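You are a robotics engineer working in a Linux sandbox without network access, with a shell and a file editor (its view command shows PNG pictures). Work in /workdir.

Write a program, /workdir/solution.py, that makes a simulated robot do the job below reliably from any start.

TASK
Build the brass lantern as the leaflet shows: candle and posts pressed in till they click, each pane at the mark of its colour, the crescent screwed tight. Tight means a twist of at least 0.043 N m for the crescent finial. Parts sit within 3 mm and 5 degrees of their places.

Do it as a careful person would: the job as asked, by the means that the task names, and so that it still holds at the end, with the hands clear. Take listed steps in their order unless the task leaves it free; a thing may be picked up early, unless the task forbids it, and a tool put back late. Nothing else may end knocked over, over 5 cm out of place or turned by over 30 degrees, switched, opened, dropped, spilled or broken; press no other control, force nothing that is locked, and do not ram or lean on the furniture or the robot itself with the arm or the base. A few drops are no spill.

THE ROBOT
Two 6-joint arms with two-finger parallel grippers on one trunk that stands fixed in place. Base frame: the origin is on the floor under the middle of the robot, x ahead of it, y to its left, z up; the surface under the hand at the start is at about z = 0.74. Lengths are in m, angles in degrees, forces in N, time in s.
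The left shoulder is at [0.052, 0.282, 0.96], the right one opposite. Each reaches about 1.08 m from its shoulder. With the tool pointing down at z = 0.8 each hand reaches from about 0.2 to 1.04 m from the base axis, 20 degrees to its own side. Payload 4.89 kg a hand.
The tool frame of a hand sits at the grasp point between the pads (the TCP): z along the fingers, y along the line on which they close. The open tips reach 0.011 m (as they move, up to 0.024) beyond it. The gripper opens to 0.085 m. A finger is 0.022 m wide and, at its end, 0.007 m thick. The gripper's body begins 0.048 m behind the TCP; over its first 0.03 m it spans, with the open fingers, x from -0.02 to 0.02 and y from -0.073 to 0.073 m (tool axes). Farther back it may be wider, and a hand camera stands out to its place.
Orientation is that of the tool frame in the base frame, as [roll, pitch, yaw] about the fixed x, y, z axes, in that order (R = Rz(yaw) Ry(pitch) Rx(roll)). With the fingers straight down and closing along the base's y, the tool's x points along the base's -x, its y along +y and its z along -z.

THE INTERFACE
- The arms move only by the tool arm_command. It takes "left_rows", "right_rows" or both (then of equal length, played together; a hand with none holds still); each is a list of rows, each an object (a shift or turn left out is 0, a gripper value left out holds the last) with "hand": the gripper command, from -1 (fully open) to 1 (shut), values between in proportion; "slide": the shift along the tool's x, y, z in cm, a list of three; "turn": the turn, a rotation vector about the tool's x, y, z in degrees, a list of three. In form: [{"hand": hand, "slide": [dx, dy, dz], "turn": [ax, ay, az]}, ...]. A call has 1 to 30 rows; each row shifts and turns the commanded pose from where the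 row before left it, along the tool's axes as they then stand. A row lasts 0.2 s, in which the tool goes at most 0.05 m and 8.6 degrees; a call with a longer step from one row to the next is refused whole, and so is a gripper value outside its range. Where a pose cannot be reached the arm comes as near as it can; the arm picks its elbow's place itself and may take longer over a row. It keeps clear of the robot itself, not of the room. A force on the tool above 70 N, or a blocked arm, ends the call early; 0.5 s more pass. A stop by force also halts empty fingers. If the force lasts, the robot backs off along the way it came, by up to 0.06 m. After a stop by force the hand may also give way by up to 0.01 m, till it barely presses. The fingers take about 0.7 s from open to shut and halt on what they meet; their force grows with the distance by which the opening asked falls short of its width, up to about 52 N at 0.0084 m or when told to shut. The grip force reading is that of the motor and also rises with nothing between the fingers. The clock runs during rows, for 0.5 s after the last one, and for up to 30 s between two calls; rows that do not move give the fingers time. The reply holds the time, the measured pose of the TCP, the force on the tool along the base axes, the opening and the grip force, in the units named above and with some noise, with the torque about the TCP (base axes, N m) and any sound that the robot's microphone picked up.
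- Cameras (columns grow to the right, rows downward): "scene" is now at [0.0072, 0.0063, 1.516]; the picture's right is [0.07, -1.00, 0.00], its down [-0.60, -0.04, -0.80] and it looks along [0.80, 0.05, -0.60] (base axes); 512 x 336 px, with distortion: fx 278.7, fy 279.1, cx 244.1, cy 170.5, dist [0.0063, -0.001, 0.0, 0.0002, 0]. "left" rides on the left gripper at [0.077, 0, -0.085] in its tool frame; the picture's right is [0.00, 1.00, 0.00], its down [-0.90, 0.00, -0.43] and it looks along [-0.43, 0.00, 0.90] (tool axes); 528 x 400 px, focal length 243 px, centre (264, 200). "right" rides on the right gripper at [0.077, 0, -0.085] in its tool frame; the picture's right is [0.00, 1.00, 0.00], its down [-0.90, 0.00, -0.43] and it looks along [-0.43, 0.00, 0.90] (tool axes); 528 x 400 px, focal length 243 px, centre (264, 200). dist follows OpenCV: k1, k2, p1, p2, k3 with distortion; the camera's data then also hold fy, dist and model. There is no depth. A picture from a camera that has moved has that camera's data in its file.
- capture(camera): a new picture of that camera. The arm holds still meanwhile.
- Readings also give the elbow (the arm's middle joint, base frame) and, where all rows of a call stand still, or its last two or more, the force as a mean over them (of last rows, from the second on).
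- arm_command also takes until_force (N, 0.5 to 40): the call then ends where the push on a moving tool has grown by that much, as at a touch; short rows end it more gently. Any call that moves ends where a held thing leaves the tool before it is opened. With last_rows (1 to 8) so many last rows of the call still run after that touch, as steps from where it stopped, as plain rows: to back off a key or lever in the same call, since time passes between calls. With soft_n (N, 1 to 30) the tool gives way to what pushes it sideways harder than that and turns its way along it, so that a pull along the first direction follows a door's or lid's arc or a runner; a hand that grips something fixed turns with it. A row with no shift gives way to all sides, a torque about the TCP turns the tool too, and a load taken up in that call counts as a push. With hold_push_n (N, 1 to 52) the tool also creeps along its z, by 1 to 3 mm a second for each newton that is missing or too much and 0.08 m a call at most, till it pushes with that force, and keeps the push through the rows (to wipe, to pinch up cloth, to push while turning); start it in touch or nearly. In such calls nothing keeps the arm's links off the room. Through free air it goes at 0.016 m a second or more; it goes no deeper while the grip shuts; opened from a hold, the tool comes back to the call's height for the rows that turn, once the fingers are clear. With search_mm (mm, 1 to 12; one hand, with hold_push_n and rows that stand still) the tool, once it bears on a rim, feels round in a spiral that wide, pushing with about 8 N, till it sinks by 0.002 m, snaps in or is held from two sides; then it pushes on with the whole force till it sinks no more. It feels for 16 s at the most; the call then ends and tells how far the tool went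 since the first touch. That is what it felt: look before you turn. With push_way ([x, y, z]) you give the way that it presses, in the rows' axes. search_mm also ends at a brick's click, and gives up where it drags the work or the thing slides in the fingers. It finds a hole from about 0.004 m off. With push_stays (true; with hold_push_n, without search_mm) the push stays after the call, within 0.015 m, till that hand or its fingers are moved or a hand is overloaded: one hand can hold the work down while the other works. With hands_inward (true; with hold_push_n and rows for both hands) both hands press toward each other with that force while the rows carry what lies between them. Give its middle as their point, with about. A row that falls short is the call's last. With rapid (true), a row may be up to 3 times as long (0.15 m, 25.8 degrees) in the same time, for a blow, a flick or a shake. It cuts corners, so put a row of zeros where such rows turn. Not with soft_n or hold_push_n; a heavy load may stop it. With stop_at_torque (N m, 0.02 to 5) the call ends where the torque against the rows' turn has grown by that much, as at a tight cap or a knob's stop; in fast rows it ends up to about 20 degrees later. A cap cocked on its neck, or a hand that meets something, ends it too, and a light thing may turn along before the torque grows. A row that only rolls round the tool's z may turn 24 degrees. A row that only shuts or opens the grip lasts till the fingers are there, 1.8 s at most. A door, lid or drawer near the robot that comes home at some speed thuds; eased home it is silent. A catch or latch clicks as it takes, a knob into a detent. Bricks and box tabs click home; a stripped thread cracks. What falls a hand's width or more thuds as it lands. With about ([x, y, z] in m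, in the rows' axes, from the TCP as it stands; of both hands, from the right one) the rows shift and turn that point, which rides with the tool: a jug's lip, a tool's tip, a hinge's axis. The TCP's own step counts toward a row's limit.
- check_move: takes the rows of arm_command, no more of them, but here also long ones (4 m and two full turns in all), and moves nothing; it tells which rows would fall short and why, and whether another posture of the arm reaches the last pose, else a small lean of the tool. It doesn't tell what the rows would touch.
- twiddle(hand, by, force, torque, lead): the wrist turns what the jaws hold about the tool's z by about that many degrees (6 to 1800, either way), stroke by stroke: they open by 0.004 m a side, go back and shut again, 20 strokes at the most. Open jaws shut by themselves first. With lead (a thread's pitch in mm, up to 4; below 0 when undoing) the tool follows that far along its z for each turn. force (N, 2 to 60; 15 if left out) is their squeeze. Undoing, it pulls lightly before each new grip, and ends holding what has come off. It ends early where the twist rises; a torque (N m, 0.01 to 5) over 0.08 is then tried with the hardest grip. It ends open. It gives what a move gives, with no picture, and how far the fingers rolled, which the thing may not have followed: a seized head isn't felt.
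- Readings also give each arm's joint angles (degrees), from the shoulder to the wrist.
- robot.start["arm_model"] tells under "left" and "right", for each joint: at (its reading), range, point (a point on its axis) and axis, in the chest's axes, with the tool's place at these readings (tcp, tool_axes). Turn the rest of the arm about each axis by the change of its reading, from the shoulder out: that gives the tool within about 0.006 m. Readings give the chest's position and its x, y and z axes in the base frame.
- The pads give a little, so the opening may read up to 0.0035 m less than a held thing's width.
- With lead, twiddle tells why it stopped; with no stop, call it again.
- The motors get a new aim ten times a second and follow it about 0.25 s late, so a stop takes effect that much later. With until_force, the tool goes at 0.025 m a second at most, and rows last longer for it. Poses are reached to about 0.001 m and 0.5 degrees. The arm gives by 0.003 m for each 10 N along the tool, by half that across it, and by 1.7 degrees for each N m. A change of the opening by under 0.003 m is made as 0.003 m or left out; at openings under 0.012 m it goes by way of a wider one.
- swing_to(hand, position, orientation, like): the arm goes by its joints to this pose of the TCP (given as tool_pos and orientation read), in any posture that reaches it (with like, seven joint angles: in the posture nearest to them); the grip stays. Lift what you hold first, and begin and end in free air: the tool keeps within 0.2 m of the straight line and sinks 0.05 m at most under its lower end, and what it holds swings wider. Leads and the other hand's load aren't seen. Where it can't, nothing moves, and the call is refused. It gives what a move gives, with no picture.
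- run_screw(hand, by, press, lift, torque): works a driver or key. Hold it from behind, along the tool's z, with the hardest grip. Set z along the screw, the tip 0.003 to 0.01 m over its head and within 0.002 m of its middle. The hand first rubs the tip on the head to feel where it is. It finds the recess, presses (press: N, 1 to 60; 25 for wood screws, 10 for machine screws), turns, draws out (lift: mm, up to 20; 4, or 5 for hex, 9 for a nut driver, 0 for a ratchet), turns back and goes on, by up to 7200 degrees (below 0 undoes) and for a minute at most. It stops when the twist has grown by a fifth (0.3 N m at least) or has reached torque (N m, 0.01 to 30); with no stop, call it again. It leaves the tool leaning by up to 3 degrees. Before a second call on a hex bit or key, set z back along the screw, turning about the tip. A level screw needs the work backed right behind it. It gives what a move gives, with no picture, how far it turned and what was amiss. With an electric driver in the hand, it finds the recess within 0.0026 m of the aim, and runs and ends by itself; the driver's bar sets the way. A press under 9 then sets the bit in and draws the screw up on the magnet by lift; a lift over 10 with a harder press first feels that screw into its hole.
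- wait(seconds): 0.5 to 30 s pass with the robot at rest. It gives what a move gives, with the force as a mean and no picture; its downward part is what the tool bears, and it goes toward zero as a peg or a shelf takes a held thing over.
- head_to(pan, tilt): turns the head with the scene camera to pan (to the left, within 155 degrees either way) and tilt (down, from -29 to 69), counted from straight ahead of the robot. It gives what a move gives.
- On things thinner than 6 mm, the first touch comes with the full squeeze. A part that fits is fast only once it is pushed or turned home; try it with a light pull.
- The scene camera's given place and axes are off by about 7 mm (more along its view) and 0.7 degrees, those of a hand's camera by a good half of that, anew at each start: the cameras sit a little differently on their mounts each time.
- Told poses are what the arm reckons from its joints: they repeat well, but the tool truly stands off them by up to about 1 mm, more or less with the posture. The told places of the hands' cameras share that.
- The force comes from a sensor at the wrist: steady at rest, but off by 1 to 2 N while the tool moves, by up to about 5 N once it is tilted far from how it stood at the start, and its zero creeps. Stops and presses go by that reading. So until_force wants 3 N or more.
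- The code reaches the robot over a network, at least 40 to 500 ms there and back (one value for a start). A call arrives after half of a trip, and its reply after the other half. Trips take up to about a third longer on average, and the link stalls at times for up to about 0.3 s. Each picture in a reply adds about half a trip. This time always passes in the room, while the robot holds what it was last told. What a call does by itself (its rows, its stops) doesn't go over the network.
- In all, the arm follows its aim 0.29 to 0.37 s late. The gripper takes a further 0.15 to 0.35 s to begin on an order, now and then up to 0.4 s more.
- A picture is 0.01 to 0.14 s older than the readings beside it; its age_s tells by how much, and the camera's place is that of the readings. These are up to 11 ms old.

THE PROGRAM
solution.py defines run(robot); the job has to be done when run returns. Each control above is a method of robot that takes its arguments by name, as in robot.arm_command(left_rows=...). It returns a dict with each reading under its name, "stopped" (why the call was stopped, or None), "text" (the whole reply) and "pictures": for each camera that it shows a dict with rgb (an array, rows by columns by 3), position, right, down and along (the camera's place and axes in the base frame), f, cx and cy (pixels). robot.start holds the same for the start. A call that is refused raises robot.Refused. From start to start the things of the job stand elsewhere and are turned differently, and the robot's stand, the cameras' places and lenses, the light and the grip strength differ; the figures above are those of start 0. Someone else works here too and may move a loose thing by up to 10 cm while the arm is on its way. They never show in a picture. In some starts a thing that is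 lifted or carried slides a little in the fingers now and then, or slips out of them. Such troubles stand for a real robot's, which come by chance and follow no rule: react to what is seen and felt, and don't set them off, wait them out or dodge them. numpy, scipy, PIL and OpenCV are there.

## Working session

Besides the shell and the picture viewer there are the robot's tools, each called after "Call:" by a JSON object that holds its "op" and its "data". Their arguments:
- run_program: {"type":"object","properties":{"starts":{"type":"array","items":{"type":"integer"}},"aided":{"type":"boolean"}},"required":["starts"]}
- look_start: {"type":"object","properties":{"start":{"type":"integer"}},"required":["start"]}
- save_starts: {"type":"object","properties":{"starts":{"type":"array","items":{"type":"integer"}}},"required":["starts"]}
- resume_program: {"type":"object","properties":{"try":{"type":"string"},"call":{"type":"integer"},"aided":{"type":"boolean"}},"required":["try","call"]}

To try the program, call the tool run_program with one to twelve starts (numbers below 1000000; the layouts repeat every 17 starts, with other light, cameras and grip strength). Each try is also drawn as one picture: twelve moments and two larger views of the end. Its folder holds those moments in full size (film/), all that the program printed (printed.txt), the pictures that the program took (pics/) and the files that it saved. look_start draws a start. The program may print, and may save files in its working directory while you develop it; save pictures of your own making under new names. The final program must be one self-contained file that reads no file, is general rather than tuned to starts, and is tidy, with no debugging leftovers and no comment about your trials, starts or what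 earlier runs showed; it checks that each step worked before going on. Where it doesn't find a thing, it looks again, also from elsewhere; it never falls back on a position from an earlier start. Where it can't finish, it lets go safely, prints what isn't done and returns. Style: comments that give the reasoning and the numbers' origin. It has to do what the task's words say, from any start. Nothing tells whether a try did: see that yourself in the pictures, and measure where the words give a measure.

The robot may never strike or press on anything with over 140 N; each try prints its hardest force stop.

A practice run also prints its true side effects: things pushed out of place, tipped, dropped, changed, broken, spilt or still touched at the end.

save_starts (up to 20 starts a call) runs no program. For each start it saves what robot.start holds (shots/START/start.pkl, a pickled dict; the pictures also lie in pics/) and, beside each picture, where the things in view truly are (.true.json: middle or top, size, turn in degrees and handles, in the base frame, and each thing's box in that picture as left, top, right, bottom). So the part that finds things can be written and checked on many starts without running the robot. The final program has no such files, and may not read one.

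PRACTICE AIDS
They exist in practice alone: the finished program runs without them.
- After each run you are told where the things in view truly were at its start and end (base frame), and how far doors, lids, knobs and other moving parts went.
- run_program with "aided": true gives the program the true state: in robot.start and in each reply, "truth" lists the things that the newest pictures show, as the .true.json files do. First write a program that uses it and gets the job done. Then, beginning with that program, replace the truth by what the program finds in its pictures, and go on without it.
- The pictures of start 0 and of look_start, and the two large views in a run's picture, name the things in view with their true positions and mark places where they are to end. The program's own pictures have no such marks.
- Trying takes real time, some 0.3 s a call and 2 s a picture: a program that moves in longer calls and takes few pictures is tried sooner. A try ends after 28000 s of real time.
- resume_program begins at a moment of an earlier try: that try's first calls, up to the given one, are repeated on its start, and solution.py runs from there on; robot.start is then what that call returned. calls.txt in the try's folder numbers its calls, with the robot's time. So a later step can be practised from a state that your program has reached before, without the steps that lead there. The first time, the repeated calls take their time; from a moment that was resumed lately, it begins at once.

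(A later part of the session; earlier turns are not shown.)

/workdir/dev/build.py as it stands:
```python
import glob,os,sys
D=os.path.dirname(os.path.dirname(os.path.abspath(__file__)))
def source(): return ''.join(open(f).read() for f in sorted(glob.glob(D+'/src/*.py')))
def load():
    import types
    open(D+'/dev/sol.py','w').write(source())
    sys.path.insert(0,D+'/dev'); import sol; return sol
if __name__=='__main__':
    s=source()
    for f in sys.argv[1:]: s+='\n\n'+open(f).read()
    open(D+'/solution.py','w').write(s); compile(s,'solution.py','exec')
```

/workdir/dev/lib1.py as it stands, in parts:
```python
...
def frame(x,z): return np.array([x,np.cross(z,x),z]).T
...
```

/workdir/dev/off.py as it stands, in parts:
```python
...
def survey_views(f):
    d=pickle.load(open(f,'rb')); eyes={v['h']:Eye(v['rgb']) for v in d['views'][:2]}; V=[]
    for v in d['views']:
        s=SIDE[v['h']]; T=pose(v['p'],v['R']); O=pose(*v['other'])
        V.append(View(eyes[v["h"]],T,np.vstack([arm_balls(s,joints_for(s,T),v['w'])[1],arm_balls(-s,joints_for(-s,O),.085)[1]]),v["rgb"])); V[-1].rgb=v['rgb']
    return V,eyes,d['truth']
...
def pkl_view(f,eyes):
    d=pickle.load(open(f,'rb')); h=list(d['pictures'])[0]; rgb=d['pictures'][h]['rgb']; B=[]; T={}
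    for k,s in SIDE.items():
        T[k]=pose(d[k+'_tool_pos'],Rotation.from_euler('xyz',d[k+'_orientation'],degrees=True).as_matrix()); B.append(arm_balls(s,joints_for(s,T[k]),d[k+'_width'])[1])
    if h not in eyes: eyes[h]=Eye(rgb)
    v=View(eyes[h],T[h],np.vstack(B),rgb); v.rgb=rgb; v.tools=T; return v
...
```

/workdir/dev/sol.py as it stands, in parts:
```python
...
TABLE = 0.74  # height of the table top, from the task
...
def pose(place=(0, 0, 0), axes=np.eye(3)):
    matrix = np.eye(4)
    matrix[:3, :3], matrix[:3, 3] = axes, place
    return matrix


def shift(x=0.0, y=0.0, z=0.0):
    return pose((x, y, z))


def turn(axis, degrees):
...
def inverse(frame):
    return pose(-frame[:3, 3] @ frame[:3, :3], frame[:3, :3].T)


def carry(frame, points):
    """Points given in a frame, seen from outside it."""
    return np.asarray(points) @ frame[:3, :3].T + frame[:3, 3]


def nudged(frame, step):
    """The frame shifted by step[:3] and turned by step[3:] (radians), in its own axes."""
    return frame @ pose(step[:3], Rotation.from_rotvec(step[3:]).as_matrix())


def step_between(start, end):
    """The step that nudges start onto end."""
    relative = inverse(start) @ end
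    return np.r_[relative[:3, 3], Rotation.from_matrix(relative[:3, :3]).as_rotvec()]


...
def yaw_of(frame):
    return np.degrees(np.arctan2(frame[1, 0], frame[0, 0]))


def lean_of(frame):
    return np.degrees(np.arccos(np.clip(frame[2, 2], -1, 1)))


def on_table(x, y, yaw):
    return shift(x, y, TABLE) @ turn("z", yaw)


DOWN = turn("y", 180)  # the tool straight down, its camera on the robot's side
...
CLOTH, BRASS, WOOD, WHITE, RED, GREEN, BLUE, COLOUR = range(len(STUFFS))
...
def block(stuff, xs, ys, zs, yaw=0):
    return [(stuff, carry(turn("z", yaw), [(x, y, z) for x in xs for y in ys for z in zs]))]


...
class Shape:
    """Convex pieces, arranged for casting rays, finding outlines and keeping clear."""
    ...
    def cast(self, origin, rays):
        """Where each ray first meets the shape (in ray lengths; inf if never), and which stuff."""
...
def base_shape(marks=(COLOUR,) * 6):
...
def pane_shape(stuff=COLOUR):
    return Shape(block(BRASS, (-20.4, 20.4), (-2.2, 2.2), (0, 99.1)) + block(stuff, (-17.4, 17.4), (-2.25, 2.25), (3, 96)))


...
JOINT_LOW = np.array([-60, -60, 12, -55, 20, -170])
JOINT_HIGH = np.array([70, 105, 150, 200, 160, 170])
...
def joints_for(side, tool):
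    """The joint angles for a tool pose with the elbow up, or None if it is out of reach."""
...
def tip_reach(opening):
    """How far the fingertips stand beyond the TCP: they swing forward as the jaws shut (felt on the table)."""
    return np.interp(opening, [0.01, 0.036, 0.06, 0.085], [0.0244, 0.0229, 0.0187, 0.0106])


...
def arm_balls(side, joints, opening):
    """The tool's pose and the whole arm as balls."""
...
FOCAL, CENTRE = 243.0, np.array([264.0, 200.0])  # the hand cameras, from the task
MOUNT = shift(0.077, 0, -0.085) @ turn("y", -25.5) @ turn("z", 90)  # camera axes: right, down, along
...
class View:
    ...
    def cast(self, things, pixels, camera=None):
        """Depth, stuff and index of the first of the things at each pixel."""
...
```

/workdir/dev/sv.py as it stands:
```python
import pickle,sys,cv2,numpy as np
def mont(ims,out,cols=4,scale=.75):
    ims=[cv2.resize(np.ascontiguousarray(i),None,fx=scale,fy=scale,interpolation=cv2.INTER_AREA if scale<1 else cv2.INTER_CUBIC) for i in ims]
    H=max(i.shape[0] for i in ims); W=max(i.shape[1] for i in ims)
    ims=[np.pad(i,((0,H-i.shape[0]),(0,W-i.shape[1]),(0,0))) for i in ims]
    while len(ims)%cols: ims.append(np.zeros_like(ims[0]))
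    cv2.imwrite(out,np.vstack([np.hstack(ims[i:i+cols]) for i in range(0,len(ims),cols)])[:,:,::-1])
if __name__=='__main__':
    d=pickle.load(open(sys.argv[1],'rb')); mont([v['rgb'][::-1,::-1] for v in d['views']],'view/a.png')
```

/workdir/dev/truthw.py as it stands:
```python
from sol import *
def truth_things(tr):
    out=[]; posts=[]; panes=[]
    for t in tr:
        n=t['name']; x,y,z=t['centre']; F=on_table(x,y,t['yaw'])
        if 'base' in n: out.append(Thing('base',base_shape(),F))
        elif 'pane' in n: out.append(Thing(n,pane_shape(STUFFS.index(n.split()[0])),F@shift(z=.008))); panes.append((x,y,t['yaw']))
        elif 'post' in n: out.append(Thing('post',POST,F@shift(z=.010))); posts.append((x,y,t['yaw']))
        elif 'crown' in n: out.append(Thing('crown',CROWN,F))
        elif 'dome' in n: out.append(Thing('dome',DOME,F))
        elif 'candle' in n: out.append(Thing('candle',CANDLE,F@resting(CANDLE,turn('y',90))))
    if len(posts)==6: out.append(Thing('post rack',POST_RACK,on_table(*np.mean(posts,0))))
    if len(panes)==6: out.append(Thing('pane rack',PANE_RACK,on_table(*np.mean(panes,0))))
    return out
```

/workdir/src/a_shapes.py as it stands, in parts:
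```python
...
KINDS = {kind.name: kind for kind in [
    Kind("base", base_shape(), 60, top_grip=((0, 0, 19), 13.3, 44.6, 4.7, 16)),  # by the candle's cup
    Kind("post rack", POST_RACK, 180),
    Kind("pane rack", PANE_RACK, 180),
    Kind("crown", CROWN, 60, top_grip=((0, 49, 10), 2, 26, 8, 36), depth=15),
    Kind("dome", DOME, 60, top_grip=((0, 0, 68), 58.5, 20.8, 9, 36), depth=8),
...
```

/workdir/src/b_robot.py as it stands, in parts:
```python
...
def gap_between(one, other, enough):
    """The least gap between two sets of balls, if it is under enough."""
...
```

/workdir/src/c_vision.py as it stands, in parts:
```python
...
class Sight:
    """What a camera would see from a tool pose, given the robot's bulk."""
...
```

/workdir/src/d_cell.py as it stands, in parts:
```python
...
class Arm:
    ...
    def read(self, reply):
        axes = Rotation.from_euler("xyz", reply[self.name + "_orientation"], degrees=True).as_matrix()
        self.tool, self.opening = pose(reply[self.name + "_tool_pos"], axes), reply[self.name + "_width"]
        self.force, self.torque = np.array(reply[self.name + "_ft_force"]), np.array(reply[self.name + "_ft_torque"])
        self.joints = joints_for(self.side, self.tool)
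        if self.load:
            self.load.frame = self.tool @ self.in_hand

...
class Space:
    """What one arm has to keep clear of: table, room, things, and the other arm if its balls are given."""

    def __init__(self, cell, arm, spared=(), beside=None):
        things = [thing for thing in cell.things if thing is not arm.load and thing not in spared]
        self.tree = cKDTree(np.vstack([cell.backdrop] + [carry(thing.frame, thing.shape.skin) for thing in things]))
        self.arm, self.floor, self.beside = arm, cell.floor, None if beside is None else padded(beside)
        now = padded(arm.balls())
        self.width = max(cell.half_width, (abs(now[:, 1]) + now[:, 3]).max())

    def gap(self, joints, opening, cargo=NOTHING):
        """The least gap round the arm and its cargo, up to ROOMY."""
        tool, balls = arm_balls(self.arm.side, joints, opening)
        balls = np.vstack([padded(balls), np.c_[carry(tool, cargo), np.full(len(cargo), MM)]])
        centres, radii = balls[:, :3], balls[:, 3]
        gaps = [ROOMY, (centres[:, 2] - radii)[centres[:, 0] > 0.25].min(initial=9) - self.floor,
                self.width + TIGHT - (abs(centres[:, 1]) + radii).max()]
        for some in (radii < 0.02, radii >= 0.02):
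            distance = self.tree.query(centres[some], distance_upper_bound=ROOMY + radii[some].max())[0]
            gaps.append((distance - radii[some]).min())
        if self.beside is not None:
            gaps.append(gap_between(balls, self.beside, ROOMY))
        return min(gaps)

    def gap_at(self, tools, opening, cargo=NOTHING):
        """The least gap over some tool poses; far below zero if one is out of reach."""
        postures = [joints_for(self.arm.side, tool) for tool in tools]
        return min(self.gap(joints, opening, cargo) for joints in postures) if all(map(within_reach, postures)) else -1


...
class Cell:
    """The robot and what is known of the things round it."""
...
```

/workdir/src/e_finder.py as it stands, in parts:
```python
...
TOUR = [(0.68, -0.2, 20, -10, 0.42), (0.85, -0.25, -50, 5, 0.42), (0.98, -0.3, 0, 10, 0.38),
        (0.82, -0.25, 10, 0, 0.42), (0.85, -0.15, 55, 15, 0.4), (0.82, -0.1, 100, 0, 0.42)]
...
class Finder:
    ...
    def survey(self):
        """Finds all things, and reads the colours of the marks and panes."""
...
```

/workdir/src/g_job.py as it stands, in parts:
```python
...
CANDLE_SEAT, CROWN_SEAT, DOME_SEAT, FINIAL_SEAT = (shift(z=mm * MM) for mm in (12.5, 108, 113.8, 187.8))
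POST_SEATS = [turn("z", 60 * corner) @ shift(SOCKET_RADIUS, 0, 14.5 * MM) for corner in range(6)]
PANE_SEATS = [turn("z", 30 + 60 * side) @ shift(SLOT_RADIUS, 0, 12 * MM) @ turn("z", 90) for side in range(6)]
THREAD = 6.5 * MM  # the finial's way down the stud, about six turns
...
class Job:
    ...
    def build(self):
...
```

```bash
cd /workdir/dev; cat > fake.py <<'E'
import build,pickle,glob,json,time,sys,os; build.load()
from sol import *
import sol
from truthw import truth_things
COL=np.array([(55,90,68),(190,150,45),(190,140,95),(225,225,220),(170,35,35),(35,130,40),(40,55,180),(0,0,0)],np.float32)
LEAF=Shape(block(WHITE,(0,2),(-210,210),(0,297)))
class Obj:
    def __init__(s,name,shape,frame): s.name,s.shape,s.frame,s.on,s.snapped=name,shape,frame,None,False
def layout(i):
    f=f'layouts/{i%17}.pkl'
    L=pickle.load(open(f,'rb')); out=[]
    for n,c,F in L:
        sh=pane_shape(c) if n=='pane' else base_shape((RED,GREEN,BLUE)*2) if n=='base' else KINDS[n].shape
        out.append(Obj(n,sh,F))
    return out
class Fake:
    class Refused(Exception): pass
    def __init__(s,i,events=None):
        s.things=layout(i); s.base=s.things[0]; s.clock=0; s.calls=0; s.pics=0; s.events=events; s.turned=0; s.worst={}
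        far=max(t.frame[0,3] for t in s.things if abs(t.frame[1,3])<.3)
        s.leaf=Obj('leaf',LEAF,on_table(max(1.1,far+.09),0,0)@turn('y',20))
        d=pickle.load(open(f'../shots/{i%17}/start.pkl','rb'))
        s.T={h:pose(d[h+'_tool_pos'],DOWN[:3,:3]) for h in('left','right')}; s.w={h:.085 for h in s.T}; s.held={h:None for h in s.T}; s.pen={h:0 for h in s.T}; s.tq=0
        s.start=s.reply(None); s.start['pictures']={h:s.pic(h) for h in s.T}
    def side(s,h): return 1 if h=='right' else -1
    def tool(s,h): return shift(z=s.pen[h])@s.T[h]
    def balls(s,h): return arm_balls(s.side(h),joints_for(s.side(h),s.tool(h)),s.w[h])[1]
    def reply(s,stopped,heard=None):
        r={'stopped':stopped,'clock':s.clock}
        if heard: r['heard']=heard
        for h in s.T:
            T=s.tool(h); r[h+'_tool_pos']=T[:3,3].round(4).tolist(); r[h+'_orientation']=Rotation.from_matrix(T[:3,:3]).as_euler('xyz',degrees=True).round(1).tolist()
            r[h+'_width']=s.w[h]; r[h+'_ft_force']=[0,0,s.pen[h]/.0003]; r[h+'_ft_torque']=[0,0,s.tq]
        return r
    def pic(s,h):
        s.pics+=1
        class E: mount=MOUNT
        v=Sight(E,s.tool(h),np.vstack([s.balls(k)*[1,1,1,.9] for k in s.T])); u,w=np.meshgrid(np.arange(528),np.arange(400)); px=np.c_[u.ravel(),w.ravel()].astype(float)
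        depth,stuff,own=v.cast(s.things+[s.leaf],px); C=v.camera; rays=np.c_[(px-CENTRE)/FOCAL,np.ones(len(px))]@C[:3,:3].T
        t=(TABLE-C[2,3])/rays[:,2]; P=C[:3,3]+rays*t[:,None]; im=COL[stuff]
        im[(own<0)&~((t>0)&(P[:,0]>.48)&(P[:,0]<1.35)&(abs(P[:,1])<.7))]=200
        im[v.robot_depth.ravel()<np.minimum(depth,9)-.004]=15
        return {'rgb':im.reshape(400,528,3).astype(np.uint8)}
    def capture(s,camera): s.clock+=.3; return {'pictures':{camera:s.pic(camera)}}
    def support(s,t):
        """how far t has sunk below what bears it"""
        seats={'candle':[CANDLE_SEAT],'post':POST_SEATS,'pane':PANE_SEATS,'crown':[CROWN_SEAT],'dome':[DOME_SEAT],'finial':[shift(z=THREAD*(1-min(s.turned/2160,1)))@FINIAL_SEAT]}.get(t.name,[])
        for q in seats:
            d=t.frame[:3,3]-(s.base.frame@q)[:3,3]
            if np.hypot(*d[:2])<.002 and lean_of(t.frame)<4: return -d[2]+(.0013 if t.name in('post','candle') and not t.snapped else 0),True
        return TABLE-carry(t.frame,t.shape.corners)[:,2].min()-.0003,False
    def arm_command(s,left_rows=None,right_rows=None,until_force=None,hold_push_n=None,stop_at_torque=None,**k):
        h='left' if left_rows else 'right'; rows=left_rows or right_rows; assert 1<=len(rows)<=30; s.calls+=1; s.clock+=.8; heard=None; f0=s.pen[h]; o='left' if h=='right' else 'right'
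        for r in rows:
            s.clock+=.2; sl=np.array(r.get('slide',[0,0,0]))/100; tu=np.array(r.get('turn',[0,0,0]),float)
            assert np.linalg.norm(sl)<=.05 and np.linalg.norm(tu)<=(24 if not sl.any() and not tu[:2].any() else 8.6),(sl,tu)
            if until_force: s.clock+=max(0,np.linalg.norm(sl)/.025-.2)
            s.T[h]=nudged(s.T[h],np.r_[sl,np.radians(tu)]); q=joints_for(s.side(h),s.T[h])
            if not(np.all(q>JOINT_LOW-6) and np.all(q<JOINT_HIGH+6)): print('!! out of reach',h,q)
            if 'hand' in r:
                assert -1<=r['hand']<=1; s.clock+=1; want=(1-r['hand'])/2*.085
                if s.held[h] and want>s.w[h]:
                    t=s.held[h][0]; s.held[h]=None; s.pen[h]=0
                    if not s.held[o] and s.support(t)[0]<-.003: print('!! released in the air',t.name,s.support(t))
                if want<s.w[h] and not s.held[h]:
                    for t in s.things:
                        L=carry(inverse(s.T[h])@t.frame,t.shape.skin); tip=tip_reach(.03); L=L[(abs(L[:,0])<.011)&(L[:,2]<tip)&(L[:,2]>tip-.037)&(abs(L[:,1])<s.w[h]/2)]
                        if len(L)>3: want=np.ptp(L[:,1]); s.held[h]=(t,shift(y=-(L[:,1].min()+L[:,1].max())/2)@inverse(s.T[h])@t.frame); break
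                s.w[h]=want
            if s.held[h]:
                t,rel=s.held[h]; t.frame=s.T[h]@rel; p,seated=s.support(t)
                if t.name=='finial' and seated and p>-.002:
                    s.turned+=tu[2]; p=s.support(t)[0]; s.tq=max(0,s.turned-2165)*.1
                    if hold_push_n: s.T[h]=shift(z=p-.0003)@s.T[h]; t.frame=s.T[h]@rel; p=.0003
                    if stop_at_torque and s.turned>2160: s.turned=2160; s.tq=0; s.pen[h]=0; return s.reply('torque')
                if seated and t.name in('post','candle') and not t.snapped and p>.004: t.snapped=True; heard='snap'; p-=.0013
                s.pen[h]=max(p,0); t.frame=s.tool(h)@rel
            s.collide(h,o)
            if s.events:
                st=s.events(s,h)
                if st: return s.reply(st)
            if until_force and (s.pen[h]-f0)/.0003>until_force:
                s.T[h]=s.tool(h); s.pen[h]=0; return s.reply('force',heard)
        return s.reply(None,heard)
    def collide(s,h,o):
        B=s.balls(h); mine=s.held[h] and s.held[h][0]
        g={'other arm':gap_between(B,s.balls(o),.02),'table':(B[:,2]-B[:,3]).min()-TABLE}
        for t in s.things+[s.leaf]:
            if t is mine: continue
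            P=carry(t.frame,t.shape.coarse_skin); P=np.c_[P,np.zeros(len(P))]
            g[t.name]=gap_between(B,P,.005)
            if mine and not s.support(mine)[1] and 'rack' not in t.name:
                Q=carry(mine.frame,mine.shape.coarse_skin); g[mine.name+' v '+t.name]=gap_between(np.c_[Q,np.full(len(Q),.001)],P,.005)
        for k,v in g.items():
            if v<-.0008: print('!! %s hits %s by %.1f mm at %.0f s'%(h,k,-v*1e3,s.clock))
    def report(s):
        print('clock %.0f calls %d pics %d'%(s.clock,s.calls,s.pics),'unseated:',[t.name for t in s.things if 'rack' not in t.name and t is not s.base and not(s.support(t)[1] and abs(s.support(t)[0])<.002)],'base',s.base.frame[:2,3].round(3))
if __name__=='__main__':
    for i in sys.argv[1:]:
        print('== layout',i); t=time.time(); r=Fake(int(i)); run(r); r.report(); print('cpu %.0f'%(time.time()-t))
E
cat > rec.py <<'E'
# ---- dev only: logging and recording
import pickle,time,traceback
np.set_printoptions(precision=1,suppress=True,linewidth=200)
STOP_AFTER=None
class Rec:
    def __init__(s,robot): s.r=robot; s.start=robot.start; s.Refused=robot.Refused; s.n=0; s.clock=0; s.truth=robot.start.get('truth',[]); s.last=robot.start
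    def arm_command(s,**k):
        r=s.r.arm_command(**k); s.n+=1; s.clock=r['clock']; s.last=r
        odd={a:b for a,b in r.items() if not a.startswith(('left_','right_','chest','head','right joints','left joints','stopped')) and a not in('stops so far','text','truth','pictures','clock','taken')}
        if odd and odd!={'heard':'snap'}: log('ODD',odd)
        if r['stopped'] and 'as much as was asked' not in r['stopped']: log('STOP',r['stopped'][:200])
        return r
    def capture(s,**k):
        r=s.r.capture(**k); s.n+=1; s.truth=r.get('truth',[]); return r
R=None; PICS=[]
def log(*a): print('[%d %.0fs]'%(R.n,R.clock),*a)
def state(cell): return [(t.name,t.colour,t.frame,cell.things.index(t.on) if t.on else None,t.doubted) for t in cell.things]
_view=Cell.view
def view(self,arm,reply):
    v=_view(self,arm,reply); rgb=reply['pictures'][arm.name]['rgb']
    PICS.append(dict(n=R.n,h=arm.name,png=cv2.imencode('.png',rgb)[1],tools={a.name:a.tool for a in self.arms},w={a.name:a.opening for a in self.arms},mount=arm.eye.mount,hue=arm.eye.cloth_hue,state=state(self),truth=R.truth,
        load={a.name:self.things.index(a.load) for a in self.arms if a.load}))
    return v
Cell.view=view
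def true_off(t):
    c=[x for x in R.truth if t.name in x['name']]
    if not c: return None
    x=min(c,key=lambda x:np.linalg.norm(x['centre']-t.middle)); return ((np.array(x['centre'])-t.middle)*1e3,x['tilt'])
def mmdeg(a,b): s=step_between(a,b); return np.r_[s[:3]*1e3,np.degrees(s[3:])]
_fit=fit; LAST=[]
def fit(guesses,*a,**k):
    _fit(guesses,*a,**k); LAST.append([(g.things[0].name,g.points,round(float(g.support),2)) for g in guesses])
def wrap(cls,name,before,after):
    f=getattr(cls,name)
    def g(self,*a,**k):
        b=before(self,*a,**k); LAST.clear()
        r=f(self,*a,**k); after(self,b,r,*a,**k); return r
    setattr(cls,name,g)
no=lambda *a,**k:None
wrap(Finder,'search',no,lambda s,b,r,t,*a:log('search',t.name,'NOT FOUND' if t.doubted else t.middle*1e3,[l[0][1:] for l in LAST]))
wrap(Finder,'calibrate',no,lambda s,b,r:log('calib',LAST,[mmdeg(MOUNT,a.eye.mount) for a in s.cell.arms],'base',s.base.middle*1e3,true_off(s.base)))
wrap(Finder,'survey',no,lambda s,b,r:log('survey',LAST[-1],[mmdeg(MOUNT,a.eye.mount) for a in s.cell.arms],s.marks))
wrap(Hands,'pick',lambda s,a,t,g,**k:t.frame,lambda s,b,r,a,t,g,**k:log('pick',t.name,a.name,'tilt %.0f'%(180-lean_of(a.tool)),'w %.1f'%(a.opening*1e3),LAST,'F',a.force))
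wrap(Hands,'measure',lambda s,a,*k,**kk:(a.in_hand,s.finder.base.frame),lambda s,b,r,a,ref,rough,*k:log(' measure',r,'rough' if rough else 'fine',mmdeg(b[0],a.in_hand),'base',mmdeg(b[1],s.finder.base.frame)[[0,1,5]],[[x[1:] for x in l] for l in LAST]))
TR=[]
_follow=Cell.follow
def follow(self,arm,tools,settle=False,**o):
    r=_follow(self,arm,tools,settle,**o)
    if settle: TR.append((arm.tool,arm.force))
    return r
Cell.follow=follow
def pre(s,a,seated,c): TR.clear(); return a.force,(a.load.frame[:2,3]-(seated@a.in_hand)[:2,3])*1e3
wrap(Job,'press',pre,lambda s,b,r,a,seated,c:log(' press',r,'start',b[1],' '.join('(%.1f %.1f %.1f|%.0f %.0f %.0f)'%(*((T@a.in_hand)[:3,3]-(seated@a.in_hand)[:3,3])*1e3,*(F-b[0])) for T,F in TR)))
wrap(Job,'check',no,lambda s,b,r,a,t,seat:log(' check',t.name,r,LAST,mmdeg(s.base.frame@seat,t.frame),'truth',true_off(t)))
wrap(Job,'is_tight',no,lambda s,b,r,a:log(' tight',r,a.torque[2],a.tool[2,3]))
_done=Job.done
def done(self,step):
    _done(self,step); log('cpu %.0f'%time.process_time())
    pickle.dump(dict(n=R.n,state=state(self.cell),marks=self.finder.marks,mounts=[a.eye.mount for a in self.cell.arms],hues=[a.eye.cloth_hue for a in self.cell.arms]),open('state_%s.pkl'%step,'wb'))
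    if step==STOP_AFTER: raise SystemExit
Job.done=done
_run=run
def run(robot):
    global R; R=Rec(robot)
    try: _run(R)
    except SystemExit: pass
    except Exception: print(traceback.format_exc())
    pickle.dump(PICS,open('views.pkl','wb'))
E
mkdir -p layouts; cat > t4.py <<'E'
from off import *
import sol
# the real Finder on recorded surveys
for f in sorted(glob.glob('../runs/016*/survey.pkl')):
    V,eyes,tr=survey_views(f); i=int(f.split('start')[1].split('/')[0])%17; t=time.time()
    class R: start=pickle.load(open(f'../shots/{i}/start.pkl','rb'))
    c=Cell(R); F=Finder(c); it=iter(V[:2]); c.view=lambda *a:next(it); F.tour=lambda st:V[2:] if st is TOUR else []
    F.survey(); print(i,'%.1f s'%(time.time()-t),F.marks,[p.colour for p in F.panes],c.half_width)
    pickle.dump([(x.name,x.colour,x.frame) for x in c.things],open(f'layouts/{i}.pkl','wb'))
    for x in c.things[:7]:
        w=[y for y in tr if x.name in y['name']]
        if w: 
            a=yaw_of(x.frame@turn('y',-90)) if x.name=='candle' else yaw_of(x.frame); p=360 if x.name=='candle' else 60
            print('  ',x.name,(x.middle-w[0]['centre'])[:2]*1e3,round((a-w[0]['yaw']+p/2)%p-p/2,1),end='')
    print()
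E
python t4.py
```

```text
0 11.0 s [6, 4, 5, 6, 4, 5] [5, 4, 6, 5, 6, 4] 0.59
   base [0.44 0.16] -0.0   crown [-0.06  0.24] 0.3   dome [ 0.04 -0.06] 0.1   candle [ 0.02 -0.01] -0.5
1 10.3 s [6, 4, 5, 6, 4, 5] [5, 4, 6, 5, 6, 4] 0.59
   base [0.75 0.34] 0.4   crown [0.22 0.  ] -0.4   dome [ 1.02 -0.37] 0.1   candle [-0.28 -0.15] -0.4
2 10.2 s [6, 4, 5, 6, 4, 5] [5, 4, 6, 5, 6, 4] 0.59
   base [0.86 0.24] 0.4   crown [1.24 0.07] 0.1   dome [ 0.72 -0.11] 0.4   candle [0.45 0.16] -0.1
3 10.4 s [6, 4, 5, 6, 4, 5] [5, 4, 6, 5, 6, 4] 0.740562641438641
   base [ 0.73 -0.66] -0.3   crown [-0.08 -0.02] 0.5   dome [ 0.53 -0.73] -0.4   candle [-0.68 -0.29] 0.1
4 10.2 s [6, 4, 5, 6, 4, 5] [5, 4, 6, 5, 6, 4] 0.595058824507916
   base [ 0.66 -0.01] -0.2   crown [0.32 0.04] 0.3   dome [ 0.05 -0.28] 0.2   candle [-0.33  1.01] -0.1
5 9.6 s [6, 4, 5, 6, 4, 5] [5, 4, 6, 5, 6, 4] 0.6652420944562524
   base [0.25 0.06] -0.0   crown [-0.01  0.54] -0.2   dome [-0.11 -0.6 ] -0.8   candle [0.41 0.15] -0.2
```

```bash
cd /workdir; ls -la . src dev dev/layouts; wc -l src/*.py; cat src/a_shapes.py
```

```text
.:
total 128
drwxr-xr-x  9 agent agent  4096 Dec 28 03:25 .
drwxr-xr-x 22 root  root   4096 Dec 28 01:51 ..
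drwxr-xr-x  3 agent agent  4096 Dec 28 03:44 dev
drwxr-xr-x  2 agent agent  4096 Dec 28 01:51 pics
drwxr-xr-x 24 agent agent  4096 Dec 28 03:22 runs
drwxr-xr-x 19 agent agent  4096 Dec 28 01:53 shots
-rw-r--r--  1 agent agent 87442 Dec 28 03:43 solution.py
drwxr-xr-x  2 agent agent  4096 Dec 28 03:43 src
drwxr-xr-x  3 agent agent  4096 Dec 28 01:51 start0
drwxr-xr-x  2 agent agent  4096 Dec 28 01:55 view

dev:
total 204
drwxr-xr-x 3 agent agent  4096 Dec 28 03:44 .
drwxr-xr-x 9 agent agent  4096 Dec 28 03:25 ..
-rw-r--r-- 1 agent agent   464 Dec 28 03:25 build.py
-rw-r--r-- 1 agent agent  3950 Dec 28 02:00 cal0.py
-rw-r--r-- 1 agent agent   336 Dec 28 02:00 cal_cam.npy
-rw-r--r-- 1 agent agent   336 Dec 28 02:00 cal_mix.npy
-rw-r--r-- 1 agent agent   336 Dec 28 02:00 cal_tcp.npy
-rw-r--r-- 1 agent agent  1896 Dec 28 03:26 col.py
-rw-r--r-- 1 agent agent   622 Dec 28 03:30 eyes15.pkl
-rw-r--r-- 1 agent agent  6854 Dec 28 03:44 fake.py
-rw-r--r-- 1 agent agent  1466 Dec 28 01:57 kin.py
drwxr-xr-x 2 agent agent  4096 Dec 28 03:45 layouts
-rw-r--r-- 1 agent agent  4511 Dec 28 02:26 lib0.py
-rw-r--r-- 1 agent agent  4513 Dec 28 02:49 lib1.py
-rw-r--r-- 1 agent agent  1076 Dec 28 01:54 mont.py
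-rw-r--r-- 1 agent agent  3188 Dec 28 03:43 off.py
-rw-r--r-- 1 agent agent   985 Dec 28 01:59 pk.py
-rw-r--r-- 1 agent agent  4255 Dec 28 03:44 rec.py
-rw-r--r-- 1 agent agent  2260 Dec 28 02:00 rect.py
-rw-r--r-- 1 agent agent 87442 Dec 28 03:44 sol.py
-rw-r--r-- 1 agent agent   644 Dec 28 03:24 sv.py
-rw-r--r-- 1 agent agent  1295 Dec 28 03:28 t1.py
-rw-r--r-- 1 agent agent  2503 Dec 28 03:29 t2.py
-rw-r--r-- 1 agent agent  2414 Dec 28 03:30 t3.py
-rw-r--r-- 1 agent agent   919 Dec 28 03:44 t4.py
-rw-r--r-- 1 agent agent   865 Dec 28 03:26 truthw.py

dev/layouts:
total 32
drwxr-xr-x 2 agent agent 4096 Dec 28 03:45 .
drwxr-xr-x 3 agent agent 4096 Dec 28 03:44 ..
-rw-r--r-- 1 agent agent 3323 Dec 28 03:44 0.pkl
-rw-r--r-- 1 agent agent 3323 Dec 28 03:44 1.pkl
-rw-r--r-- 1 agent agent 3323 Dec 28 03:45 2.pkl
-rw-r--r-- 1 agent agent 3323 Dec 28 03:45 3.pkl
-rw-r--r-- 1 agent agent 3323 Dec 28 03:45 4.pkl
-rw-r--r-- 1 agent agent 3323 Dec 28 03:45 5.pkl

src:
total 112
drwxr-xr-x 2 agent agent  4096 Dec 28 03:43 .
drwxr-xr-x 9 agent agent  4096 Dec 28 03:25 ..
-rw-r--r-- 1 agent agent 12353 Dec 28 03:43 a_shapes.py
-rw-r--r-- 1 agent agent  5821 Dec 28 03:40 b_robot.py
-rw-r--r-- 1 agent agent 21834 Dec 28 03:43 c_vision.py
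-rw-r--r-- 1 agent agent 12763 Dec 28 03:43 d_cell.py
-rw-r--r-- 1 agent agent  9767 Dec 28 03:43 e_finder.py
-rw-r--r-- 1 agent agent  9962 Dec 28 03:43 f_hands.py
-rw-r--r-- 1 agent agent 14942 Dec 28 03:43 g_job.py
  266 src/a_shapes.py
  111 src/b_robot.py
  391 src/c_vision.py
  253 src/d_cell.py
  170 src/e_finder.py
  173 src/f_hands.py
  281 src/g_job.py
 1645 total
"""Builds the brass lantern in the leaflet's order: base, candle, posts, panes, crown, dome, crescent.

The parts are known as simple solids. The hand cameras find them on the green table and measure
them again before every grip and every insertion. The base is first set where both hands reach it
from straight above; one hand then works while the other lends its camera from the side.

Lengths are in m (the solids in mm), angles in degrees, forces in N. A pose is a 4 x 4 matrix.
"""
import heapq
from contextlib import suppress
from functools import lru_cache
from itertools import product

import cv2
import numpy as np
from scipy.optimize import linear_sum_assignment
from scipy.spatial import ConvexHull, cKDTree
from scipy.spatial.distance import cdist
from scipy.spatial.transform import Rotation

MM = 0.001
TABLE = 0.74  # height of the table top, from the task
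UP = np.array([0.0, 0.0, 1.0])


class Trouble(Exception):
    """A step did not work out; the text says which and how."""


# ---------------------------------------------------------------------------------------------
# Poses
# ---------------------------------------------------------------------------------------------

def pose(place=(0, 0, 0), axes=np.eye(3)):
    matrix = np.eye(4)
    matrix[:3, :3], matrix[:3, 3] = axes, place
    return matrix


def shift(x=0.0, y=0.0, z=0.0):
    return pose((x, y, z))


def turn(axis, degrees):
    i, j = {"x": (1, 2), "y": (2, 0), "z": (0, 1)}[axis]
    matrix = np.eye(4)
    matrix[i, i] = matrix[j, j] = np.cos(np.radians(degrees))
    matrix[j, i] = np.sin(np.radians(degrees))
    matrix[i, j] = -matrix[j, i]
    return matrix


def inverse(frame):
    return pose(-frame[:3, 3] @ frame[:3, :3], frame[:3, :3].T)


def carry(frame, points):
    """Points given in a frame, seen from outside it."""
    return np.asarray(points) @ frame[:3, :3].T + frame[:3, 3]


def nudged(frame, step):
    """The frame shifted by step[:3] and turned by step[3:] (radians), in its own axes."""
    return frame @ pose(step[:3], Rotation.from_rotvec(step[3:]).as_matrix())


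def step_between(start, end):
    """The step that nudges start onto end."""
    relative = inverse(start) @ end
    return np.r_[relative[:3, 3], Rotation.from_matrix(relative[:3, :3]).as_rotvec()]


def apart(start, end):
    """Distance and angle between two poses."""
    step = step_between(start, end)
    return np.linalg.norm(step[:3]), np.degrees(np.linalg.norm(step[3:]))


def yaw_of(frame):
    return np.degrees(np.arctan2(frame[1, 0], frame[0, 0]))


def lean_of(frame):
    return np.degrees(np.arccos(np.clip(frame[2, 2], -1, 1)))


def on_table(x, y, yaw):
    return shift(x, y, TABLE) @ turn("z", yaw)


DOWN = turn("y", 180)  # the tool straight down, its camera on the robot's side


# ---------------------------------------------------------------------------------------------
# The parts as unions of convex pieces. Sizes in mm, measured in close pictures and by the jaws.
# A part's frame sits in the middle of its foot with z up; hexagons have a corner on x.
# ---------------------------------------------------------------------------------------------

STUFFS = ("cloth", "brass", "wood", "white", "red", "green", "blue", "colour")
CLOTH, BRASS, WOOD, WHITE, RED, GREEN, BLUE, COLOUR = range(len(STUFFS))
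CORNER = 1 / np.cos(np.radians(30))  # a hexagon's corner radius over its apothem


def block(stuff, xs, ys, zs, yaw=0):
    return [(stuff, carry(turn("z", yaw), [(x, y, z) for x in xs for y in ys for z in zs]))]


def lathe(stuff, profile, sides=16):
    """A convex (radius, height) profile turned about z."""
    angles = np.arange(sides) * 2 * np.pi / sides
    return [(stuff, np.array([(r * np.cos(a), r * np.sin(a), z) for r, z in profile for a in angles]))]


def hexagon(stuff, profile):
    return lathe(stuff, [(apothem * CORNER, z) for apothem, z in profile], 6)


def ring(stuff, radii, zs, sides):
    angles = np.arange(sides + 1) * 2 * np.pi / sides
    return [(stuff, np.array([(r * np.cos(a), r * np.sin(a), z) for r in radii for z in zs for a in angles[k:k + 2]]))
            for k in range(sides)]


class Shape:
    """Convex pieces, arranged for casting rays, finding outlines and keeping clear."""

    def __init__(self, pieces):
        self.stuffs = np.array([stuff for stuff, _ in pieces])
        planes, edges, self.edge_piece, skin, centres = [], [], [], [], []
        for index, (_, corners) in enumerate(pieces):
            hull = ConvexHull(corners * MM)
            normals = hull.equations[:, :3]
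            planes.append(hull.equations[np.unique(hull.equations.round(5), axis=0, return_index=True)[1]])
            for i, triangle in enumerate(hull.simplices):
                skin.append(self._dotted(hull.points[triangle]))
                centres.append(np.broadcast_to(hull.points.mean(0), skin[-1].shape))
                for k, j in enumerate(hull.neighbors[i]):
                    if i < j and normals[i] @ normals[j] < 0.9999:
                        edges.append([*hull.points[np.delete(triangle, k)], normals[i], normals[j]])
                        self.edge_piece.append(index)
        self.planes = np.vstack(planes)
        self.first_plane = np.cumsum([0] + [len(p) for p in planes[:-1]])
        self.edges, self.edge_piece = np.array(edges), np.array(self.edge_piece)
        self.corners = np.vstack([corners for _, corners in pieces]) * MM
        self.middle = (self.corners.min(0) + self.corners.max(0)) / 2
        self.radius = np.linalg.norm(self.corners - self.middle, axis=1).max()
        skin, centres = np.vstack(skin), np.vstack(centres)
        fine, coarse = (np.unique((skin / (mm * MM)).round(), axis=0, return_index=True)[1] for mm in (3, 7))
        self.skin, self.coarse_skin = skin[fine], skin[coarse]
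        self.core = 0.6 * skin[coarse] + 0.4 * centres[coarse]  # points well inside

    @staticmethod
    def _dotted(triangle):
        """Points about 3 mm apart on a triangle."""
        n = int(np.linalg.norm(triangle - np.roll(triangle, 1, 0), axis=1).max() / (3 * MM)) + 1
        i, j = np.triu_indices(n + 1)
        return np.c_[i, j - i, n - j] / n @ triangle

    def cast(self, origin, rays):
        """Where each ray first meets the shape (in ray lengths; inf if never), and which stuff."""
        depth, stuff = np.full(len(rays), np.inf), np.full(len(rays), -1)
        toward = self.middle - origin
        near = toward @ toward - (rays @ toward) ** 2 / (rays ** 2).sum(1) < self.radius ** 2
        if near.any():
            slope = rays[near] @ self.planes[:, :3].T + 1e-12
            cross = -(self.planes[:, :3] @ origin + self.planes[:, 3]) / slope
            enter = np.maximum.reduceat(np.where(slope < 0, cross, -np.inf), self.first_plane, 1)
            leave = np.minimum.reduceat(np.where(slope > 0, cross, np.inf), self.first_plane, 1)
            enter[(enter > leave) | (enter < 0)] = np.inf
            depth[near], stuff[near] = enter.min(1), self.stuffs[enter.argmin(1)]
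        return depth, stuff


SOCKET_RADIUS, SLOT_RADIUS = 57.4 * MM, 49.7 * MM
BASE_TOP = 27.8 * MM


@lru_cache(None)
def base_shape(marks=(COLOUR,) * 6):
    pieces = hexagon(BRASS, [(68.6, 0), (68.6, 4.5), (64.8, 10)]) + hexagon(BRASS, [(43, 6), (43, 12)])
    pieces += ring(BRASS, (42 * CORNER, 64.8 * CORNER), (8, 27.7), 6) + ring(BRASS, (18.5, 22.3), (12, 22), 12)
    for side, stuff in enumerate(marks):
        pieces += block(stuff, (56.3, 63.1), (-16.8, 16.8), (27.6, 27.8), 30 + 60 * side)
        pieces += block(stuff, (64.7, 64.9), (-16.8, 16.8), (14, 24), 30 + 60 * side)
    return Shape(pieces)


@lru_cache(None)
def pane_shape(stuff=COLOUR):
    return Shape(block(BRASS, (-20.4, 20.4), (-2.2, 2.2), (0, 99.1)) + block(stuff, (-17.4, 17.4), (-2.25, 2.25), (3, 96)))


def crescent_pieces():
    """Between a circle of 16.5 mm round z = 37.5 and one of 12.5 mm round z = 42, which meet in the horns."""
    outer, inner = np.radians(np.linspace(-133, 133, 13)), np.radians(np.linspace(-112, 112, 13))
    rims = np.stack([np.c_[16.5 * np.sin(outer), 37.5 - 16.5 * np.cos(outer)],
                     np.c_[12.5 * np.sin(inner), 42 - 12.5 * np.cos(inner)]], 1)
    return [(BRASS, np.array([(x, y, z) for x, z in rims[k:k + 2].reshape(4, 2) for y in (-2, 2)])) for k in range(12)]


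CANDLE = Shape(lathe(WHITE, [(18, 0), (18, 45)], 20) + lathe(BRASS, [(2, 45), (4.5, 51), (0.5, 63)], 8))
POST = Shape(lathe(BRASS, [(4, 0), (4, 14)], 12) + lathe(BRASS, [(5.3, 14), (5.3, 98)], 12)
             + lathe(BRASS, [(6.7, 14), (6.7, 16), (5.3, 19)], 12) + lathe(BRASS, [(5.3, 51), (6.4, 56), (5.3, 61)], 12)
             + lathe(BRASS, [(5.3, 93), (6.8, 96), (6.8, 98.5)], 12) + lathe(BRASS, [(2.9, 98), (2.9, 106), (0.7, 113)], 12))
CROWN = Shape(ring(BRASS, (36 * CORNER, 62 * CORNER), (5, 14), 6) + ring(BRASS, (58 * CORNER, 62 * CORNER), (0, 5), 6))
DOME = Shape(hexagon(BRASS, [(35, 0), (35, 7.5)]) + hexagon(BRASS, [(43, 7.5), (43, 11.5)])
             + lathe(BRASS, [(35, 11.5), (39, 19), (40, 27), (37, 36), (28, 46), (11, 57)], 24)
             + lathe(BRASS, [(10.4, 55), (10.4, 74)]) + lathe(BRASS, [(2.5, 74), (2.5, 83)], 8))
FINIAL = Shape(lathe(BRASS, [(11.75, 0), (11.75, 12.5), (8.5, 16), (3, 18)]) + lathe(BRASS, [(2, 17), (2, 22)], 8)
               + crescent_pieces())
POST_RACK = Shape(block(WOOD, (-80, 80), (-50, 50), (0, 23.5)))
PANE_RACK = Shape(block(WOOD, (-100, 100), (-55, 55), (0, 26)))
# Where the parts stand in their racks.
POST_HOLES = [shift(x * MM, y * MM, 10 * MM) for y in (-28, 28) for x in (-55, 0, 55)]
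PANE_GROOVES = [shift(x * MM, y * MM, 8 * MM) for y in (-32, 32) for x in (-65, 0, 65)]


def resting(shape, tipped):
    """The pose of a shape that lies tipped like this, its middle over the origin."""
    x, y, _ = carry(tipped, shape.middle)
    return shift(-x, -y, -carry(tipped, shape.corners)[:, 2].min()) @ tipped


class Kind:
    """How a sort of thing rests, is gripped and goes in. Lengths in mm.

    period     the turn about z after which it is the same again; ROUND if any turn will do
    rests      the ways in which it can lie on the table
    top_grip   (point between the pads, level of the fingertips, width there, room for each finger, steepest tilt)
    side_grip  for one that lies: (distance along its axis, width there)
    depth      how far it sinks into its place
    aside      how far outside that place it is held up to the cameras, so that the cloth shows behind it
    press      for one that clicks: (level of its upper shoulder, opening at which the fingertips bear on that)"""

    def __init__(self, name, shape, period, rests=(np.eye(4),), top_grip=None, side_grip=None, depth=0, aside=0, press=None):
        self.name, self.shape, self.period = name, shape, period
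        self.rests = [resting(shape, tipped) for tipped in rests]
        self.top_grip, self.side_grip, self.press = top_grip, side_grip, press
        self.depth, self.aside = depth * MM, aside * MM


ROUND = 30  # steps in which a free turn is tried
KINDS = {kind.name: kind for kind in [
    Kind("base", base_shape(), 60, top_grip=((0, 0, 19), 13.3, 44.6, 4.7, 16)),  # by the candle's cup
    Kind("post rack", POST_RACK, 180),
    Kind("pane rack", PANE_RACK, 180),
    Kind("crown", CROWN, 60, top_grip=((0, 49, 10), 2, 26, 8, 36), depth=15),
    Kind("dome", DOME, 60, top_grip=((0, 0, 68), 58.5, 20.8, 9, 36), depth=8),
    Kind("candle", CANDLE, ROUND, (turn("y", 90), np.eye(4)), ((0, 0, 35), 25, 36, 7, 12), (11, 36), 13, 0, (45, 15)),
    Kind("finial", FINIAL, ROUND, (turn("x", -102),), ((0, 0, 28), 21, 4, 10, 0), (4, 23.5), 11, 80),
    Kind("post", POST, ROUND, (turn("y", 90),), ((0, 0, 96), 78, 13.4, 8, 36), (35, 10.6), 14, 60, (98.5, 7)),
    Kind("pane", pane_shape(), 180, (turn("x", 90),), ((0, 0, 92), 79, 4.4, 7, 24), (35, 40.8), 16, 50)]}


class Thing:
    """A part or rack and where it is believed to be."""

    def __init__(self, kind, frame=np.eye(4), on=None):
        self.kind, self.name, self.frame = KINDS[kind], kind, frame
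        self.shape, self.period, self.colour = self.kind.shape, self.kind.period, None
        self.on = on  # the rack or base that it stands in
        self.doubted = False  # whether it has to be looked for

    @property
    def middle(self):
        return carry(self.frame, self.shape.middle)
```

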